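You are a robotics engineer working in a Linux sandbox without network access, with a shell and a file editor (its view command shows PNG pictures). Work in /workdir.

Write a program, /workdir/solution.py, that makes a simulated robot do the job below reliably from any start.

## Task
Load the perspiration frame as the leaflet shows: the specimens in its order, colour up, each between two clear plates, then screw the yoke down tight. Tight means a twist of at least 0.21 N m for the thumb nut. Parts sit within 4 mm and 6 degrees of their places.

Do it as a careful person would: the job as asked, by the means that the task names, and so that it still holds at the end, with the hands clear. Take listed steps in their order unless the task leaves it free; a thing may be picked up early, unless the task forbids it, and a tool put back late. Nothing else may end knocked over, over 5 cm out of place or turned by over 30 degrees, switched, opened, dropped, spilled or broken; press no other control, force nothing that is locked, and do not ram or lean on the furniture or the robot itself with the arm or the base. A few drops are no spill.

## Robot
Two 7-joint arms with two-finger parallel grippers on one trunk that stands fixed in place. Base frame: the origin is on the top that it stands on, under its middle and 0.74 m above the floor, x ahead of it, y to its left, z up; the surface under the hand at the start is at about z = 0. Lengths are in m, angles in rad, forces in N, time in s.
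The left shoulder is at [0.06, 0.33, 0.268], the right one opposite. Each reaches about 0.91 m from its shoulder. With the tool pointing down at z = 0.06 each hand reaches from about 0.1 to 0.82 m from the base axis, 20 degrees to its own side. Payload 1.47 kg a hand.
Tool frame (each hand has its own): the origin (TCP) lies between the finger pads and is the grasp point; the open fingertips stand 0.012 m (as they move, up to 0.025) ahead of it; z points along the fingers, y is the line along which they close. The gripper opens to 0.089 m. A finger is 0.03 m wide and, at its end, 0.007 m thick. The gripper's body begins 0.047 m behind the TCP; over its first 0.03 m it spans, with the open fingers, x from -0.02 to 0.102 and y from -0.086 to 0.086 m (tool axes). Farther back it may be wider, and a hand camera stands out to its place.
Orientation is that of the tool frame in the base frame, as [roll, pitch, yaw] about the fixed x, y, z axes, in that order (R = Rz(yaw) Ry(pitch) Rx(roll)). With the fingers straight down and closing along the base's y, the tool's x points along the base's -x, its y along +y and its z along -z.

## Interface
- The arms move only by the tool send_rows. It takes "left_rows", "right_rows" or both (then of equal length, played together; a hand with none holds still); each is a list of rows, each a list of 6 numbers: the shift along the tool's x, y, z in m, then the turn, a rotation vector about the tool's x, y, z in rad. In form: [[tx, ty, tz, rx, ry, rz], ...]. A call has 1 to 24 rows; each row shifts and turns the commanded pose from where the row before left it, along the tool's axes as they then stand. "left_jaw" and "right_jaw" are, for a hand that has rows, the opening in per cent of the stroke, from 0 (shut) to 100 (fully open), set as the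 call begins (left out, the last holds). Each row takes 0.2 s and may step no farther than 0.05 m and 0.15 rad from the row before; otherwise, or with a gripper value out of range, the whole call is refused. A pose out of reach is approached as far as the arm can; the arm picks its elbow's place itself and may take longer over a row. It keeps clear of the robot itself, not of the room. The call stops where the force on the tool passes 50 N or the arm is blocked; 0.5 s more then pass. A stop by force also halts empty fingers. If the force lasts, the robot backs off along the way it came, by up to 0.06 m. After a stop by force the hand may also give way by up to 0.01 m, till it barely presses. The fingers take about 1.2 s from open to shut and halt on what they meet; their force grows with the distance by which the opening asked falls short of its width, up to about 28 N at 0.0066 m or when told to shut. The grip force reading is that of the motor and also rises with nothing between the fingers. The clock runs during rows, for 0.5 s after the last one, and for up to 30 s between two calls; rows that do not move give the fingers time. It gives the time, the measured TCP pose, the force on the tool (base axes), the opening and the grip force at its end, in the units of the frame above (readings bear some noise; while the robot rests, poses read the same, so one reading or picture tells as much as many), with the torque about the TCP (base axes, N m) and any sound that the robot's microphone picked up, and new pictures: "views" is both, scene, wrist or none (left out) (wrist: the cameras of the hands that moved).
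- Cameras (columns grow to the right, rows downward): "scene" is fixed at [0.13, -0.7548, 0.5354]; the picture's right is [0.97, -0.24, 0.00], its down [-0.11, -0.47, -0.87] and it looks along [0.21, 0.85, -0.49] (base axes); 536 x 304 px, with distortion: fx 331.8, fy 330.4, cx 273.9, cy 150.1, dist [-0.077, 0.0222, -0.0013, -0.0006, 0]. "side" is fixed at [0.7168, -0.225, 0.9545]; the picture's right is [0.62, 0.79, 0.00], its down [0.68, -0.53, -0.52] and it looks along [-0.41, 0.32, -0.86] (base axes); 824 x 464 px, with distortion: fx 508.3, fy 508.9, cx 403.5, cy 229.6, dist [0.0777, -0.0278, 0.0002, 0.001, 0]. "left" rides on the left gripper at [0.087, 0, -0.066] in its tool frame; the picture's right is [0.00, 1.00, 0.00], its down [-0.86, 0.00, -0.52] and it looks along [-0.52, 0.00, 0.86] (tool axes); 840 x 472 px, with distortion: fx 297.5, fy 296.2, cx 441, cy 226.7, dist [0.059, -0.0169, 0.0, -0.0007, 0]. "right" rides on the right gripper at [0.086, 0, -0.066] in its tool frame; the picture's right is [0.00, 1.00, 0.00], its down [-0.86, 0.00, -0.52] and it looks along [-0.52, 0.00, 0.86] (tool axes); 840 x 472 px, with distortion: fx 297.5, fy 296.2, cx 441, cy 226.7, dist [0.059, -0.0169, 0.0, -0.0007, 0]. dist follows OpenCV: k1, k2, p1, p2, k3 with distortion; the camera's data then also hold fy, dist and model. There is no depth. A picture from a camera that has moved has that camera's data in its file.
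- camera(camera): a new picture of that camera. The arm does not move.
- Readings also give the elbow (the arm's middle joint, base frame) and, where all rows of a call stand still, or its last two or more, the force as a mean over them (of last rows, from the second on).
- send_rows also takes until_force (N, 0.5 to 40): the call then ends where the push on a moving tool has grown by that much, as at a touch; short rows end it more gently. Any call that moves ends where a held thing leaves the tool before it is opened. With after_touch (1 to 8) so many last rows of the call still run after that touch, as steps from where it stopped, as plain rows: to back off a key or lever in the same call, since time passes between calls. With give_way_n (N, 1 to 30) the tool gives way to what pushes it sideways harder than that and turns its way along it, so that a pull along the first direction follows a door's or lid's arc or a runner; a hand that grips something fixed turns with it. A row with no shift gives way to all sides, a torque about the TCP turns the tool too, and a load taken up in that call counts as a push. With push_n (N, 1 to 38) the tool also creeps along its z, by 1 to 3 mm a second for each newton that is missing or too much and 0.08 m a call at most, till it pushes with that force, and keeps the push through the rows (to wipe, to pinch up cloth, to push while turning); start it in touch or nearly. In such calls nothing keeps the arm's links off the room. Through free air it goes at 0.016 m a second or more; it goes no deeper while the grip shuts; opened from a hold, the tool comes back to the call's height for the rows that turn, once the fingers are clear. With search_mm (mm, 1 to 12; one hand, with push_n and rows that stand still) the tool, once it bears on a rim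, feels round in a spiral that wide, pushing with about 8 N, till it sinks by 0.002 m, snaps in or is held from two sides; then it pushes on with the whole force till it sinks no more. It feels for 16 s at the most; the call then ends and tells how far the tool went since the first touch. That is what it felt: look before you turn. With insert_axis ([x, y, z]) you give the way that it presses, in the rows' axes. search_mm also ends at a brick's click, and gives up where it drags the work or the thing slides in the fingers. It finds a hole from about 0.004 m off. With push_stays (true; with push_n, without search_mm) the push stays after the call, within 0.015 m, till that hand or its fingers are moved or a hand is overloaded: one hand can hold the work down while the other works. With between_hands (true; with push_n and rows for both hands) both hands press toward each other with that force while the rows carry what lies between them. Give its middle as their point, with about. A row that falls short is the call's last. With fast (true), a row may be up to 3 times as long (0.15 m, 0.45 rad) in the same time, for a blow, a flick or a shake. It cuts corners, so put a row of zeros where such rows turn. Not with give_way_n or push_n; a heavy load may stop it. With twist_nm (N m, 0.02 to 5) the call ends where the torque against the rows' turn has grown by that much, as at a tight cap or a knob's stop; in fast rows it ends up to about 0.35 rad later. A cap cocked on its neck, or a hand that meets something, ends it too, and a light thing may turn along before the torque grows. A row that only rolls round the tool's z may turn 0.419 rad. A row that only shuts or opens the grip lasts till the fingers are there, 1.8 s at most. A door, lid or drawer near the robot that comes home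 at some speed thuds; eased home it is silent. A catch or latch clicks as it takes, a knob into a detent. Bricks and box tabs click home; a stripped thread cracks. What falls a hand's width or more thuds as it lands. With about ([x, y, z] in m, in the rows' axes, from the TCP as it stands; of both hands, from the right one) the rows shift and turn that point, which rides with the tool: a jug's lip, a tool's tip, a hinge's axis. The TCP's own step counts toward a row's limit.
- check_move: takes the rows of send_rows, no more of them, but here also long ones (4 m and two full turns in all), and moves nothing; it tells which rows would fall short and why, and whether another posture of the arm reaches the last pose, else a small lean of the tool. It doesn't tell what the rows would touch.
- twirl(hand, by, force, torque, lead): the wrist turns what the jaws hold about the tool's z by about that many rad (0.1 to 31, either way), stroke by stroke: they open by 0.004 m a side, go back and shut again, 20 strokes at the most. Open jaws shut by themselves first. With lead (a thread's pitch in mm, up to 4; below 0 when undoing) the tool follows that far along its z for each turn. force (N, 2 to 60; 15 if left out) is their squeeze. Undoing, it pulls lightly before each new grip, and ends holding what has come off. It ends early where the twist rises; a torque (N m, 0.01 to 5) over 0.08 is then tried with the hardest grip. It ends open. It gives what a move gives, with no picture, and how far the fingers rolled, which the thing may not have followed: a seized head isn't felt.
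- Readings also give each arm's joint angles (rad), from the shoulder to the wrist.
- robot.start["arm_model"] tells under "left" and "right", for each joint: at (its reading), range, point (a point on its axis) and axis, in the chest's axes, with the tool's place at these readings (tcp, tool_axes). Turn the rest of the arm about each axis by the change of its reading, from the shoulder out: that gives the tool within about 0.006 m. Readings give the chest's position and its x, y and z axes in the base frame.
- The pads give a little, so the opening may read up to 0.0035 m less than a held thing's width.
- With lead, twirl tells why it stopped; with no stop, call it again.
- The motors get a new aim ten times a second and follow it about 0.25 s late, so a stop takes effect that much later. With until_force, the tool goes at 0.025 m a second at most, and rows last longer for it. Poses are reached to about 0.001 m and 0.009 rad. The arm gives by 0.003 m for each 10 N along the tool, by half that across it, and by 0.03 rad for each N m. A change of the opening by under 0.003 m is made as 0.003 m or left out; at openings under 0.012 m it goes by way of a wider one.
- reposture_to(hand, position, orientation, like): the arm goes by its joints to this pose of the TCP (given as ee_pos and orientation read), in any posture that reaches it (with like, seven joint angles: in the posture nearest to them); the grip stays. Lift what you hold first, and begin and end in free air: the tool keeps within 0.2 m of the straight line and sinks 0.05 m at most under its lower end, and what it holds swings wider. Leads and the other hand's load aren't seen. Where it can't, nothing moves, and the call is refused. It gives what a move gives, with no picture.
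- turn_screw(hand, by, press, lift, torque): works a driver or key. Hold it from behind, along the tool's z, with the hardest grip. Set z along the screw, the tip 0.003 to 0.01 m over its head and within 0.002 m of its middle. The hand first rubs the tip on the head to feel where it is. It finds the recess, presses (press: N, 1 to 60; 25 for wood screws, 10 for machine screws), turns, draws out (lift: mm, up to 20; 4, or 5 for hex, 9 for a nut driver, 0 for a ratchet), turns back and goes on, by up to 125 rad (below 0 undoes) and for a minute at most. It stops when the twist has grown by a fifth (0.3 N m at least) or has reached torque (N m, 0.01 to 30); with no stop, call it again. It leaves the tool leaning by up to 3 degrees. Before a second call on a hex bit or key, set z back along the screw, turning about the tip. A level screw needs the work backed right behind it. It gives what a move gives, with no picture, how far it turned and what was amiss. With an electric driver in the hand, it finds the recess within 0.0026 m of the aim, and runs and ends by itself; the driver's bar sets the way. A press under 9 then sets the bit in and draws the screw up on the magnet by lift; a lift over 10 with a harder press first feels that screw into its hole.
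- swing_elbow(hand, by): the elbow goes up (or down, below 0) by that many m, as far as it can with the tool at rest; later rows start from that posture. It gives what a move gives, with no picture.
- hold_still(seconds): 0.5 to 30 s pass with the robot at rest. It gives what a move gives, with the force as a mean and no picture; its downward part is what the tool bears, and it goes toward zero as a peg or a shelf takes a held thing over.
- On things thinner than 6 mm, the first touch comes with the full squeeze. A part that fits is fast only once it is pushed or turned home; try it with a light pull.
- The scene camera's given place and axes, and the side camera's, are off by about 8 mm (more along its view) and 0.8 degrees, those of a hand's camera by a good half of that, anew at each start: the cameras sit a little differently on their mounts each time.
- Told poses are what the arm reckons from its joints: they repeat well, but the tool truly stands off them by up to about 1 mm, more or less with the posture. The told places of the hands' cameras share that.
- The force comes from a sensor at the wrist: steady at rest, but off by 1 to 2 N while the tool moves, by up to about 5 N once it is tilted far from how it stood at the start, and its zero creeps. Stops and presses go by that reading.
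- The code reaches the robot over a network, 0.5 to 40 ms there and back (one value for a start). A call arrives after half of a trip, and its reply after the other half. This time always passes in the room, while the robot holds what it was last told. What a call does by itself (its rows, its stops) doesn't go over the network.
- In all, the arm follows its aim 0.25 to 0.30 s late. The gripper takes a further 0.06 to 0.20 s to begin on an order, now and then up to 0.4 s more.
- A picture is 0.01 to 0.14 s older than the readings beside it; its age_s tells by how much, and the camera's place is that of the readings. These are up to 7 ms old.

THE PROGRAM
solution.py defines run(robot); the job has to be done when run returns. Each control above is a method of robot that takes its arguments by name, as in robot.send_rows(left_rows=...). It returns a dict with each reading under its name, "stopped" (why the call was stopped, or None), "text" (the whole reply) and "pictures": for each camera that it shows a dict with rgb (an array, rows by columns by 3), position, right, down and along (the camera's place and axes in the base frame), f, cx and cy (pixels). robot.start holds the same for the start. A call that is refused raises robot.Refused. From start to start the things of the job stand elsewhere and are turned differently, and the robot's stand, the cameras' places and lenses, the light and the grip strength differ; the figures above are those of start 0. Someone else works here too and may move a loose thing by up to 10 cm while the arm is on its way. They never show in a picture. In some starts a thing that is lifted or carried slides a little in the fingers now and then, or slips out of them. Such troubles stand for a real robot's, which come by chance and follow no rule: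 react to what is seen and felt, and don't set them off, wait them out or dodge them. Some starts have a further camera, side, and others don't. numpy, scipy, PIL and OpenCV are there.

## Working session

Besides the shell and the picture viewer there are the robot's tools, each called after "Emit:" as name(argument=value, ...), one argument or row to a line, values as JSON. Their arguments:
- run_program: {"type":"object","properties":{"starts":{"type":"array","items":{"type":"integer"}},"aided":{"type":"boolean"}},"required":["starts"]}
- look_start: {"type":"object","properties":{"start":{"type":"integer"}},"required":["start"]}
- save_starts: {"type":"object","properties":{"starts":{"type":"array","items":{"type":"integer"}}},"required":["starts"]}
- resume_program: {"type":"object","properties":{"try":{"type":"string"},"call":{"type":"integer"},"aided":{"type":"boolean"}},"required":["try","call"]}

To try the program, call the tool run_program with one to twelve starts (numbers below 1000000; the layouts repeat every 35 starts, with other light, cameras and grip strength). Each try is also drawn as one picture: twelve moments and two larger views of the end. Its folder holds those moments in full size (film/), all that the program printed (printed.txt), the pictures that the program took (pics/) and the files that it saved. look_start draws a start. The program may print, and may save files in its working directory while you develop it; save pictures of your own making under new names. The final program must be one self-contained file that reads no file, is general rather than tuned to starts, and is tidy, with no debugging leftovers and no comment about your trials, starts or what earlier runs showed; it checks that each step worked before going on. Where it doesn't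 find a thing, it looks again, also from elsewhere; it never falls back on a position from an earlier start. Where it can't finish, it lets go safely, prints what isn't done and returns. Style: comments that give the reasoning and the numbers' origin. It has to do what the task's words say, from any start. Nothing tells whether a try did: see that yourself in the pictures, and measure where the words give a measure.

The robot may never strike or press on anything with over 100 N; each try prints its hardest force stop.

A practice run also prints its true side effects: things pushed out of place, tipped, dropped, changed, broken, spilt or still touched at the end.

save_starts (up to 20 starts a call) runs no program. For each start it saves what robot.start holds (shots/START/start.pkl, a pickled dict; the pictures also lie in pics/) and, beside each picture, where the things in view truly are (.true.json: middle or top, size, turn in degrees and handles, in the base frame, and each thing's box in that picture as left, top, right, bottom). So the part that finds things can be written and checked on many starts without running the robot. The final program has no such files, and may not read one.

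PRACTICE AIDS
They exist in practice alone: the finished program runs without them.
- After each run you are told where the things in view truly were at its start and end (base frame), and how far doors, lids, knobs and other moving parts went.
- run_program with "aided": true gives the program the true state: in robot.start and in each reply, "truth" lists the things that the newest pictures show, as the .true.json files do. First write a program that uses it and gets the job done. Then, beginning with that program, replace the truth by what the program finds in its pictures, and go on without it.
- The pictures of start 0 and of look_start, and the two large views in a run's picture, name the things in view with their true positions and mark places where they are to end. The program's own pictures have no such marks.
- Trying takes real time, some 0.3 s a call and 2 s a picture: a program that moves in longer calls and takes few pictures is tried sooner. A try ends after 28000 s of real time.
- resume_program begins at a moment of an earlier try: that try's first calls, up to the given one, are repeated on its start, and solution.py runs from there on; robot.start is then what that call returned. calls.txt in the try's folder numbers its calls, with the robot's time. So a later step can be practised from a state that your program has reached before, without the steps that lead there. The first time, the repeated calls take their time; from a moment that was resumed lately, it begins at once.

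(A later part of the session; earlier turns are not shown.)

```bash
cd /workdir; grep -h "slid " runs/026_start{4,10,22}/log.txt;  awk '/^==/{p=($2~/start(21|24)$/)} p' /tmp/s.txt | cut -c1-165 | grep -v "send_rows stopped"; sed -n '/LAY/,$p' runs/026_start15/log.txt | head -60 | cut -c1-150
```

```text
[115]     slid False [ 758.1 -117.    39.7] [0.6 0.9 1.9]
[159]     slid False [ 753.3 -117.7   41.1] [0.8 1.4 4.3]
[159]     slid False [739.  -69.8  38.2] [0.4 0.5 1.6]
[293]     slid False [779.8 173.8  37. ] [ 0.  -0.3  0. ]
[389]     slid False [ 758.  -122.4   35.9] [ 1.3 -0.4  1.5]
== 026_start21 5 lays real 454
    [23] LAY clear plate
    [35]   IK left 8 [-0.46 -1.67  0.82  3.    0.84  1.67 -0.07] [-0.39 -1.93  0.86  2.95  0.84  1.86  0.42] [-0.29 -1.83  0.85  2.96  0.79  1.77  0.5 ]
    [66]   NOTE the left hand finds no way there
    [73]   NOTE set aside [239.5  75.8   1.3] 0.0219
    [85]   frame 0.54 [-1.7 -1.2  0.4 -0. ] | true [2.2 2.1] foot -0.4 yaw 0.6 tilt 0
    [85]   RECOVER clear plate 2.38 [-177.6   58.2   -0.5] [ 1. -0.] | true [ 1.4 -0.7] foot 0.5 yaw 0.5 tilt 0
    [88] LAY clear plate
    [126]   IK left 1 [ 0.1  -0.89  0.42  3.16  0.42  0.88 -1.17] [-0.06 -0.86  0.71  3.16  0.72  0.84 -1.34] [ 0.1  -0.89  0.42  3.16  0.42  0.88 -1.17]
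    [127]   IK left 1 [ 0.1  -0.89  0.42  3.16  0.42  0.88 -1.17] [-0.09 -0.83  0.77  3.16  0.78  0.82 -1.37] [ 0.1  -0.89  0.42  3.16  0.42  0.88 -1.17]
    [128]   IK left 1 [ 0.1  -0.89  0.42  3.16  0.42  0.88 -1.17] [-0.12 -0.8   0.82  3.16  0.83  0.79 -1.4 ] [ 0.1  -0.89  0.42  3.16  0.42  0.88 -1.17]
    [129]   IK left 1 [ 0.1  -0.89  0.42  3.16  0.42  0.88 -1.17] [-0.13 -0.77  0.86  3.16  0.87  0.75 -1.42] [ 0.1  -0.89  0.42  3.16  0.42  0.88 -1.17]
    [130]   IK left 1 [ 0.1  -0.89  0.42  3.16  0.42  0.88 -1.17] [-0.14 -0.76  0.87  3.16  0.88  0.75 -1.42] [ 0.1  -0.89  0.42  3.16  0.42  0.88 -1.17]
    [131]   IK left 1 [ 0.1  -0.89  0.42  3.16  0.42  0.88 -1.17] [-0.14 -0.75  0.87  3.16  0.88  0.74 -1.42] [ 0.1  -0.89  0.42  3.16  0.42  0.88 -1.17]
    [132]   IK left 1 [ 0.1  -0.89  0.42  3.16  0.42  0.88 -1.17] [-0.14 -0.74  0.88  3.16  0.89  0.73 -1.43] [ 0.1  -0.89  0.42  3.16  0.42  0.88 -1.17]
    [133]   IK left 1 [ 0.1  -0.89  0.42  3.16  0.42  0.88 -1.17] [-0.15 -0.73  0.89  3.16  0.9   0.72 -1.43] [ 0.1  -0.89  0.42  3.16  0.42  0.88 -1.17]
    [134]   IK left 1 [ 0.1  -0.89  0.42  3.16  0.42  0.88 -1.17] [-0.15 -0.72  0.89  3.16  0.9   0.71 -1.43] [ 0.1  -0.89  0.42  3.16  0.42  0.88 -1.17]
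    [135]   IK left 1 [ 0.1  -0.89  0.42  3.16  0.42  0.88 -1.17] [-0.15 -0.71  0.9   3.16  0.91  0.7  -1.44] [ 0.1  -0.89  0.42  3.16  0.42  0.88 -1.17]
    [136]   IK left 2 [ 0.1  -0.89  0.42  3.16  0.42  0.88 -1.17] [-0.15 -0.7   0.9   3.16  0.91  0.69 -1.44] [ 0.1  -0.89  0.42  3.16  0.42  0.88 -1.17]
    [137]   IK left 2 [ 0.1  -0.89  0.42  3.16  0.42  0.88 -1.17] [-0.14 -0.68  0.88  3.16  0.89  0.67 -1.43] [ 0.1  -0.89  0.42  3.16  0.42  0.88 -1.17]
    [138]   IK left 2 [ 0.1  -0.89  0.42  3.16  0.42  0.88 -1.17] [-0.14 -0.67  0.89  3.16  0.9   0.66 -1.43] [ 0.1  -0.89  0.42  3.16  0.42  0.88 -1.17]
    [138]   NOTE not seated -0.007199999999999986 [0. 0. 0. 0. 0. 0.]
    [144]   IK left 26 [ 0.07 -1.07  0.34  3.04  0.32  1.18 -1.16] [-0.45 -1.37  0.86  3.02  0.85  1.46  1.53] [-0.2  -1.18  0.65  3.05  0.64  1.25  1.73]
    [165]   IK left 1 [ 0.1  -0.9   0.42  3.16  0.43  0.88  1.97] [-0.05 -0.88  0.66  3.16  0.67  0.87  1.82] [ 0.1  -0.9   0.42  3.16  0.43  0.88  1.97]
    [166]   IK left 1 [ 0.1  -0.9   0.42  3.16  0.43  0.88  1.97] [-0.08 -0.87  0.73  3.16  0.74  0.85  1.78] [ 0.1  -0.9   0.42  3.16  0.43  0.88  1.97]
    [167]   IK left 1 [ 0.1  -0.9   0.42  3.16  0.43  0.88  1.97] [-0.11 -0.84  0.79  3.16  0.8   0.83  1.75] [ 0.1  -0.9   0.42  3.16  0.43  0.88  1.97]
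    [168]   IK left 1 [ 0.1  -0.9   0.42  3.16  0.43  0.88  1.97] [-0.14 -0.81  0.84  3.16  0.85  0.8   1.72] [ 0.1  -0.9   0.42  3.16  0.43  0.88  1.97]
    [169]   IK left 1 [ 0.1  -0.9   0.42  3.16  0.43  0.88  1.97] [-0.16 -0.78  0.88  3.16  0.89  0.77  1.71] [ 0.1  -0.9   0.42  3.16  0.43  0.88  1.97]
    [170]   IK left 1 [ 0.1  -0.9   0.42  3.16  0.43  0.88  1.97] [-0.16 -0.77  0.88  3.16  0.9   0.76  1.7 ] [ 0.1  -0.9   0.42  3.16  0.43  0.88  1.97]
    [171]   IK left 1 [ 0.1  -0.9   0.42  3.16  0.43  0.88  1.97] [-0.16 -0.76  0.89  3.16  0.91  0.75  1.7 ] [ 0.1  -0.9   0.42  3.16  0.43  0.88  1.97]
    [172]   IK left 1 [ 0.1  -0.9   0.42  3.16  0.43  0.88  1.97] [-0.17 -0.75  0.9   3.16  0.92  0.74  1.69] [ 0.1  -0.9   0.42  3.16  0.43  0.88  1.97]
    [173]   IK left 1 [ 0.1  -0.9   0.42  3.16  0.43  0.88  1.97] [-0.15 -0.73  0.88  3.16  0.9   0.72  1.7 ] [ 0.1  -0.9   0.42  3.16  0.43  0.88  1.97]
    [174]   IK left 1 [ 0.1  -0.9   0.42  3.16  0.43  0.88  1.97] [-0.16 -0.72  0.89  3.16  0.91  0.71  1.7 ] [ 0.1  -0.9   0.42  3.16  0.43  0.88  1.97]
    [175]   IK left 1 [ 0.1  -0.9   0.42  3.16  0.43  0.88  1.97] [-0.16 -0.71  0.89  3.16  0.91  0.7   1.7 ] [ 0.1  -0.9   0.42  3.16  0.43  0.88  1.97]
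    [176]   IK left 2 [ 0.1  -0.9   0.42  3.16  0.43  0.88  1.97] [-0.16 -0.7   0.9   3.16  0.92  0.69  1.7 ] [ 0.1  -0.9   0.42  3.16  0.43  0.88  1.97]
    [177]   IK left 2 [ 0.1  -0.9   0.42  3.16  0.43  0.88  1.97] [-0.16 -0.69  0.9   3.16  0.92  0.68  1.69] [ 0.1  -0.9   0.42  3.16  0.43  0.88  1.97]
    [178]   IK left 2 [ 0.1  -0.9   0.42  3.16  0.43  0.88  1.97] [-0.17 -0.68  0.91  3.16  0.93  0.67  1.69] [ 0.1  -0.9   0.42  3.16  0.43  0.88  1.97]
    [178]   NOTE not seated -0.007199999999999986 [-1.  -0.1  0.   0.   0.  -0.2]
    [208]   IK left 1 [ 0.09 -0.91  0.42  3.16  0.43  0.9   1.96] [-0.06 -0.89  0.67  3.16  0.69  0.88  1.81] [ 0.09 -0.91  0.42  3.16  0.43  0.9   1.96]
    [209]   IK left 1 [ 0.09 -0.91  0.42  3.16  0.43  0.9   1.96] [-0.09 -0.88  0.74  3.16  0.76  0.87  1.77] [ 0.09 -0.91  0.42  3.16  0.43  0.9   1.96]
    [210]   IK left 1 [ 0.09 -0.91  0.42  3.16  0.43  0.9   1.96] [-0.12 -0.85  0.8   3.16  0.82  0.84  1.74] [ 0.09 -0.91  0.42  3.16  0.43  0.9   1.96]
    [211]   IK left 1 [ 0.09 -0.91  0.42  3.16  0.43  0.9   1.96] [-0.15 -0.83  0.85  3.16  0.87  0.82  1.71] [ 0.09 -0.91  0.42  3.16  0.43  0.9   1.96]
    [212]   IK left 1 [ 0.09 -0.91  0.42  3.16  0.43  0.9   1.96] [-0.16 -0.79  0.89  3.16  0.91  0.78  1.7 ] [ 0.09 -0.91  0.42  3.16  0.43  0.9   1.96]
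    [213]   IK left 1 [ 0.09 -0.91  0.42  3.16  0.43  0.9   1.96] [-0.17 -0.78  0.9   3.16  0.91  0.77  1.69] [ 0.09 -0.91  0.42  3.16  0.43  0.9   1.96]
    [214]   IK left 1 [ 0.09 -0.91  0.42  3.16  0.43  0.9   1.96] [-0.17 -0.77  0.9   3.16  0.92  0.76  1.69] [ 0.09 -0.91  0.42  3.16  0.43  0.9   1.96]
    [215]   IK left 1 [ 0.09 -0.91  0.42  3.16  0.43  0.9   1.96] [-0.17 -0.76  0.91  3.16  0.93  0.75  1.69] [ 0.09 -0.91  0.42  3.16  0.43  0.9   1.96]
    [216]   IK left 1 [ 0.09 -0.91  0.42  3.16  0.43  0.9   1.96] [-0.18 -0.75  0.91  3.16  0.93  0.75  1.68] [ 0.09 -0.91  0.42  3.16  0.43  0.9   1.96]
    [217]   IK left 2 [ 0.09 -0.91  0.42  3.16  0.43  0.9   1.96] [-0.18 -0.74  0.92  3.16  0.94  0.74  1.68] [ 0.09 -0.91  0.42  3.16  0.43  0.9   1.96]
    [218]   IK left 2 [ 0.09 -0.91  0.42  3.16  0.43  0.9   1.96] [-0.18 -0.73  0.92  3.16  0.94  0.73  1.68] [ 0.09 -0.91  0.42  3.16  0.43  0.9   1.96]
    [219]   IK left 2 [ 0.09 -0.91  0.42  3.16  0.43  0.9   1.96] [-0.18 -0.72  0.93  3.16  0.95  0.72  1.68] [ 0.09 -0.91  0.42  3.16  0.43  0.9   1.96]
    [220]   IK left 2 [ 0.09 -0.91  0.42  3.16  0.43  0.9   1.96] [-0.17 -0.7   0.91  3.16  0.93  0.69  1.69] [ 0.09 -0.91  0.42  3.16  0.43  0.9   1.96]
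    [221]   IK left 2 [ 0.09 -0.91  0.42  3.16  0.43  0.9   1.96] [-0.17 -0.69  0.92  3.16  0.94  0.68  1.68] [ 0.09 -0.91  0.42  3.16  0.43  0.9   1.96]
    [221]   NOTE not seated -0.007199999999999986 [-1.6 -0.1  0.   0.   0.  -0.1]
    [223]   NOTE the clear plate doesn't go into the frame
    [230]   NOTE set aside [237.6  75.4   0.3] 0.0221
    [242]   RECOVER clear plate 2.57 [-178.3   57.6    0.3] [-0. -0.] | true [-0.8 -0.1] foot 0.5 yaw 0.4 tilt 0
    [291] LAY red specimen
    [302]   NOTE the red specimen has slipped out of the fingers
    [302]   DROPPED red specimen [ 255.1  230.3  140.2 -151.3   97.5   -0.5]
    [313]   RECOVER red specimen 0.47 [-43.7 190.5 103.5] [-26. -25.] | true [-90.3 -93.6] foot -102.7 yaw -86.6 tilt 153
    [313] LAY red specimen
    [313]   NOTE hunt red specimen [0.3 0.  0. ]
    [316]   NOTE hunt red specimen [0.3 0.3 0. ]
    [319]   NOTE hunt red specimen [ 0.3 -0.3  0. ]
    [326]   NOTE hunt red specimen [0.3 0.6 0. ]
    [331]   NOTE hunt red specimen [ 0.3 -0.6  0. ]
    [336]   NOTE hunt red specimen [0.55 0.   0.  ]
    [343]   NOTE hunt red specimen [0.55 0.3  0.  ]
    [346]   NOTE hunt red specimen [ 0.55 -0.3   0.  ]
    [351]   NOTE hunt red specimen [0.55 0.6  0.  ]
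    [356]   NOTE hunt red specimen [ 0.55 -0.6   0.  ]
    TROUBLE no red specimen is to be seen
== 026_start24 17 lays real 1538
    [23] LAY clear plate
    [35]   IK right 9 [-0.21 -1.75  0.89  2.94  0.91  1.77  0.21] [-0.16 -1.87  0.96  2.82  0.92  1.9   0.74] [-0.07 -1.74  0.96  2.83  0.87  1.77  0.82]
    [46]   NOTE the clear plate has slipped out of the fingers
    [46]   DROPPED clear plate [168.3  64.1 140.4  13.6 179.2   0.3]
    [58]   RECOVER clear plate 2.66 [  53.5 -252.3   10.6] [0. 1.] | true [-0.2 -0.8] foot 1.4 yaw -0.1 tilt 0
    [58] LAY clear plate
    [98]   IK right 1 [ 0.51 -0.67  0.42  3.16  0.44  0.65  0.55] [ 0.44 -0.53  0.55  3.16  0.56  0.52  0.49] [ 0.51 -0.67  0.42  3.16  0.44  0.65  0.55]
    [99]   IK right 1 [ 0.51 -0.67  0.42  3.16  0.44  0.65  0.55] [ 0.44 -0.52  0.55  3.16  0.57  0.51  0.49] [ 0.51 -0.67  0.42  3.16  0.44  0.65  0.55]
    [100]   IK right 1 [ 0.51 -0.67  0.42  3.16  0.44  0.65  0.55] [ 0.44 -0.51  0.56  3.16  0.57  0.5   0.48] [ 0.51 -0.67  0.42  3.16  0.44  0.65  0.55]
    [101]   IK right 1 [ 0.51 -0.67  0.42  3.16  0.44  0.65  0.55] [ 0.44 -0.5   0.56  3.16  0.57  0.49  0.48] [ 0.51 -0.67  0.42  3.16  0.44  0.65  0.55]
    [102]   IK right 1 [ 0.51 -0.67  0.42  3.16  0.44  0.65  0.55] [ 0.44 -0.49  0.56  3.16  0.58  0.48  0.48] [ 0.51 -0.67  0.42  3.16  0.44  0.65  0.55]
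    [103]   IK right 1 [ 0.51 -0.67  0.42  3.16  0.44  0.65  0.55] [ 0.44 -0.48  0.56  3.16  0.58  0.47  0.48] [ 0.51 -0.67  0.42  3.16  0.44  0.65  0.55]
    [103]   NOTE not seated -0.007199999999999986 [0. 0. 0. 0. 0. 0.]
    [138]   lowered [-0.7  0.4  4.7 -0.1  0.  -0.2]
    [173] LAY clear plate
    [178]   size clear plate 0.27 [-0.6  0.1  0.5  0.  -0.4  0.1] | true [ 0.4 -0.7] foot -0.5 yaw -0.3 tilt 0
    [179]   NOTE look again clear plate
    [192]   RECOVER clear plate 2.53 [  64.6 -164.2   13.1] [ 0. -0.] | true [ 0.1 -0.9] foot 0.8 yaw -0.2 tilt 0
    [236] LAY blue specimen
    [250]   NOTE the blue specimen has slipped out of the fingers
    [250]   DROPPED blue specimen [ 207.9 -191.   111.7   -5.2 -179.6   -0.3]
    [262]   RECOVER blue specimen 2.87 [ 0.   7.7 26.8] [ 0. -1.] | true [ 0.3 -0.2] foot -0.5 yaw -0.6 tilt 0
    [262] LAY blue specimen
    [276]   aim 0.5 [ 0.6  0.2 -1.   0.  -0.1 -0. ] 0.71 [ 1.   0.1  1.3 -0.3 -4.8 -0.1] | true [-1.9  0.5] foot -2.9 yaw -0.6 tilt 0
    [288]   lowered [ 0.4 -0.1  5.5 -0.1 -0.3 -0. ]
    [292] LAY clear plate
    [303]   NOTE the clear plate has slipped out of the fingers
    [303]   DROPPED clear plate [457.4  82.8 139.1 179.8   5.3   0.2]
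    [316]   RECOVER clear plate 2.67 [-234.3 -286.3   11. ] [0. 0.] | true [-0.6 -0.4] foot 1.1 yaw -0.3 tilt 0
    [507] LAY pressure plate
    [513]   size pressure plate 0.47 [0.8 0.1 0.9 0.  0.7 0.1] | true [-1.1 -0.3] foot -0.9 yaw -0.3 tilt 0
    [514]   NOTE look again pressure plate
    [527]   RECOVER pressure plate 2.59 [-238.6 -183.4   12.5] [ 0. -1.] | true [-0.1 -0.2] foot -0.8 yaw -0.3 tilt 0
    [597] LAY nut
    [610]   frame 0.51 [ 0.7 -0.7 -0.3 -0. ] | true [0.2 0. ] foot -0.1 yaw -0.5 tilt 0
    [610]   NOTE the frame isn't where it was
    [617]   NOTE set aside [223.5 -96.3   0.4] 0.0294
    [629]   RECOVER thumb nut 2.84 [-10.6 -93.5  -0.9] [-2.  1.] | true [ 0.4 -0.6] foot 0.0 yaw 46.8 tilt 0
    [632] LAY nut
    [646]   frame 0.51 [-1.  -1.9  0.2 -0. ] | true [0.5 0.5] foot -0.2 yaw -0.6 tilt 0
    [651]   nut search_mm [-0.22  1.43 -5.05] | true [-0.8 -0.3] foot 1.1 yaw 1.4 tilt 0
      [652] twirl stopped: the wrist has no room to roll
    [653] LAY nut
    [690]   IK right 1 [ 0.36 -1.47  0.67  3.06  0.67  1.54  1.97] [ 0.39 -1.47  0.71  3.08  0.71  1.52  1.98] [ 0.56 -1.35  0.55  3.1   0.55  1.39  2.14]
    [691]   IK right 5 [ 0.56 -1.35  0.55  3.1   0.55  1.39  2.14] [ 0.59 -1.34  0.59  3.14  0.59  1.34  2.15] [ 0.75 -1.26  0.41  3.15  0.41  1.25  2.29]
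      [692] twirl stopped: the grip shut on nothing
    [696]   on stud 0.3 h 8.0 [2.4 3.  1.3] | true [20.8 -1.9] foot -0.6 yaw 0.1 tilt 0
    [696]   NOTE a nut isn't found on its stud
    [837]   IK right 20 [ 1.28 -0.88 -0.73  2.88 -0.62  1.08 -1.83] [ 1.73 -1.3  -0.68  3.04 -0.66  1.38 -2.91] [ 1.85 -1.39 -0.78  3.02 -0.76  1.47 -2.8 ]
[23] LAY clear plate
[26]   calib 0.8977272727272727 [182.5 141.3  -2.4  -0.1   0.6 159. ]
[29]   calib 0.9431818181818182 [184.6 143.3  -2.6  -0.4   0.5 159.1]
[33]   calib 0.9659090909090909 [180.6 154.9  -2.5  -0.5  -0.6 158.9]
[36]   calib 0.9204545454545454 [176.  152.7  -2.7   0.7  -0.5 158.9]
[36] calibrated left 0.29724054328678984 [ 4.3 -0.1 -2.6 -0.4  0.5  0.3] [181.  148.3   0.    0.    0.  158.9]
[39]   size clear plate 0.88 [ 1.8 14.5 -0.1 -0.   0.4  1.3] | true [-0.1  0.7] foot 0.1 yaw -0.6 tilt 0
[41]   size clear plate 0.88 [ 0.5  0.2  0.2  0.1 -0.1 -0.2] | true [-0.5  0.5] foot -0.2 yaw -0.4 tilt 0
[43]   low False [ 0.   0.3 -0.1  0.1 -0.3 -0.4]
[48]   aim 0.93 [ 0.3  0.4 -0.2 -0.1  0.2  0.1] 0.97 [ 0.3  0.4 -0.1 -0.1  0.3  0.1] | true [ 0.5 -0.1] foot -0.6 yaw -0.1 tilt 0
[48]   frame 1.0 [ 0.3  0.2 -0.   0.2] | true [-0.4  0. ] foot 0.0 yaw -0.0 tilt 0
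[81]   NOTE not seated -0.007199999999999986 [0. 0. 0. 0. 0. 0.]
[86]   aim 0.96 [-0.   0.   0.1 -0.   0.1  0. ] 0.96 [-0.1  0.   0.1  0.   0.1  0. ] | true [ 0.4 -0.1] foot -0.7 yaw -0.1 tilt 0
[86]   frame 1.0 [ 0.2  0.1 -0.1 -0.1] | true [-0.6 -0.1] foot 0.1 yaw 0.0 tilt 0
[119]   NOTE not seated -0.007199999999999986 [0. 0. 0. 0. 0. 0.]
[124]   aim 0.96 [-0. -0.  0. -0.  0. -0.] 0.94 [-0.  -0.   0.  -0.1  0.  -0. ] | true [0.1 0.2] foot -1.1 yaw 0.3 tilt 0
[124]   frame 1.0 [ 0.1 -0.3  0.  -0. ] | true [-0.7  0.2] foot 0.1 yaw 0.1 tilt 0
[157]   NOTE not seated -0.007199999999999986 [0. 0. 0. 0. 0. 0.]
[159]   NOTE the clear plate doesn't go into the frame
[166]   NOTE set aside [332.  245.4   1. ] 0.0219
[178]   frame 0.67 [ 1.7  2.7 -2.4 -0. ] | true [-2.5 -2.5] foot 2.5 yaw 0.1 tilt 0
[178]     cand 0.99 1.47 [331.3 245.3  -0.5] [-0.08 -0.22]
[178]     cand 0.09 -0.08 [178.1 146.4  10.4] [-0.7  -0.99]
[178]     cand 0.99 1.47 [331.3 245.3  -0.5] [-0.05 -0.28]
[178]     cand 0.99 1.47 [331.3 245.3  -0.5] [-0.08  0.73]
[178]     cand 0.99 1.46 [331.3 245.3  -0.4] [-0.27 -0.2 ]
[178]     cand 0.98 1.46 [331.3 245.3  -0.4] [0.02 1.23]
[178]   RECOVER clear plate 2.46 [-107.7 -147.4    2. ] [-0.  1.] | true [-0.5  0. ] foot 0.5 yaw -0.1 tilt 0
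[181]   frame 0.92 [-2.5 -3.5  1.8  0. ] | true [0.1 1. ] foot 0.7 yaw 0.1 tilt 0
[181] LAY clear plate
[181]   holds [(np.float64(2.5), [0.0, 0.0, -0.0, -0.0]), (np.float64(2.5), [3.142, 0.0, -0.0, -0.0]), (np.float64(2.36), [0.0, 0.014, -0.0, -0.0])]
[187]   IK left 7 [-0.85 -0.61  1.34  2.82  0.95  0.76  0.27] [-0.98 -0.52  1.51  2.82  1.    0.62  0.24] [-0.9  -0.35  1.4   2.85  0.79  0.49  0.39]
[190]   low True [-0.8  0.2  0.3  0.1  0.1  0.1]
  [194] send_rows stopped: stopped in row 9 (left hand): the held thing left the tool
[194]   NOTE the clear plate has slipped out of the fingers
[194]   DROPPED clear plate [ 237.6  184.8  140.3 -179.6   -0.8    0.3]
[206]   frame 0.98 [ 1.6  1.9 -1.4 -0.1] | true [-1.5 -0.9] foot 2.1 yaw 0.2 tilt 0
[206]     cand 0.11 -0.04 [179.5 147.1  11. ] [-0.5  -0.74]
[206]     cand 0.99 1.6 [257.9 206.1   0.3] [0.07 0.12]
[206]     cand 0.99 1.6 [257.9 206.1   0.4] [0.02 0.66]
[206]   RECOVER clear plate 2.59 [-52.1 -82.9   2.4] [0. 0.] | true [-0.2  0.1] foot -0.3 yaw -0.2 tilt 0
[206] LAY clear plate
[206]   holds [(np.float64(2.2), [0.0, -0.03, -0.0, 0.0]), (np.float64(2.2), [3.142, -0.03, -0.0, 0.0]), (np.float64(1.67), [0.0, -0.014, -0.0, 0.0])]
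[213]   low True [ -0.1  -0.2 -13.2   0.4   0.2  -0.4]
[213]   pick failed 0.072
[225]   frame 0.97 [ 0.7  0.3 -0.4  0.1] | true [-2.2 -1.2] foot 2.5 yaw 0.1 tilt 0
[225]     cand 0.98 1.54 [257.7 206.2  -0.2] [0.37 0.44]
[225]     cand 0.06 -0.06 [179.6 146.6  11.6] [-0.46 -1.09]
[225]   RECOVER clear plate 2.52 [-52.8 -83.1   2.3] [0. 0.] | true [-0.3  0.1] foot 0.2 yaw -0.3 tilt 0
[225]   holds [(np.float64(2.36), [3.142, -0.03, -0.0, 0.0]), (np.float64(2.01), [0.0, -0.03, -0.0, 0.0]), (np.float64(1.85), [3.142, -0.014, -0.0, 0.
[232]   low True [  0.1   0.3 -13.   -0.1  -0.1   0.1]
[232]   pick failed 0.072
[243]   frame 0.98 [-2.4 -1.2  2.  -0. ] | true [ 0.2 -0. ] foot 0.5 yaw 0.1 tilt 0
[243]     cand 0.97 1.48 [257.9 206.2  -0.4] [ 0.47 -0.7 ]
[243]     cand 0.07 -0.0 [182.  148.6  14.6] [0.47 0.16]
[243]     cand 0.97 1.5 [257.9 206.2  -0.3] [ 0.8  -0.23]
[243]     cand 0.97 1.48 [257.9 206.2  -0.1] [ 1.29 -0.9 ]
[243]   RECOVER clear plate 2.46 [-50.6 -82.    0.3] [ 1. -0.] | true [-0.1  0.1] foot 0.3 yaw -0.2 tilt 0
[243]   holds [(np.float64(2.47), [0.0, -0.03, 0.0, 0.0]), (np.float64(2.27), [3.142, -0.03, 0.0, 0.0]), (np.float64(1.11), [0.0, -0.014, 0.0, 0.0])]
[250]   low True [ -0.    0.  -12.9  -0.   -0.   -0. ]
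```

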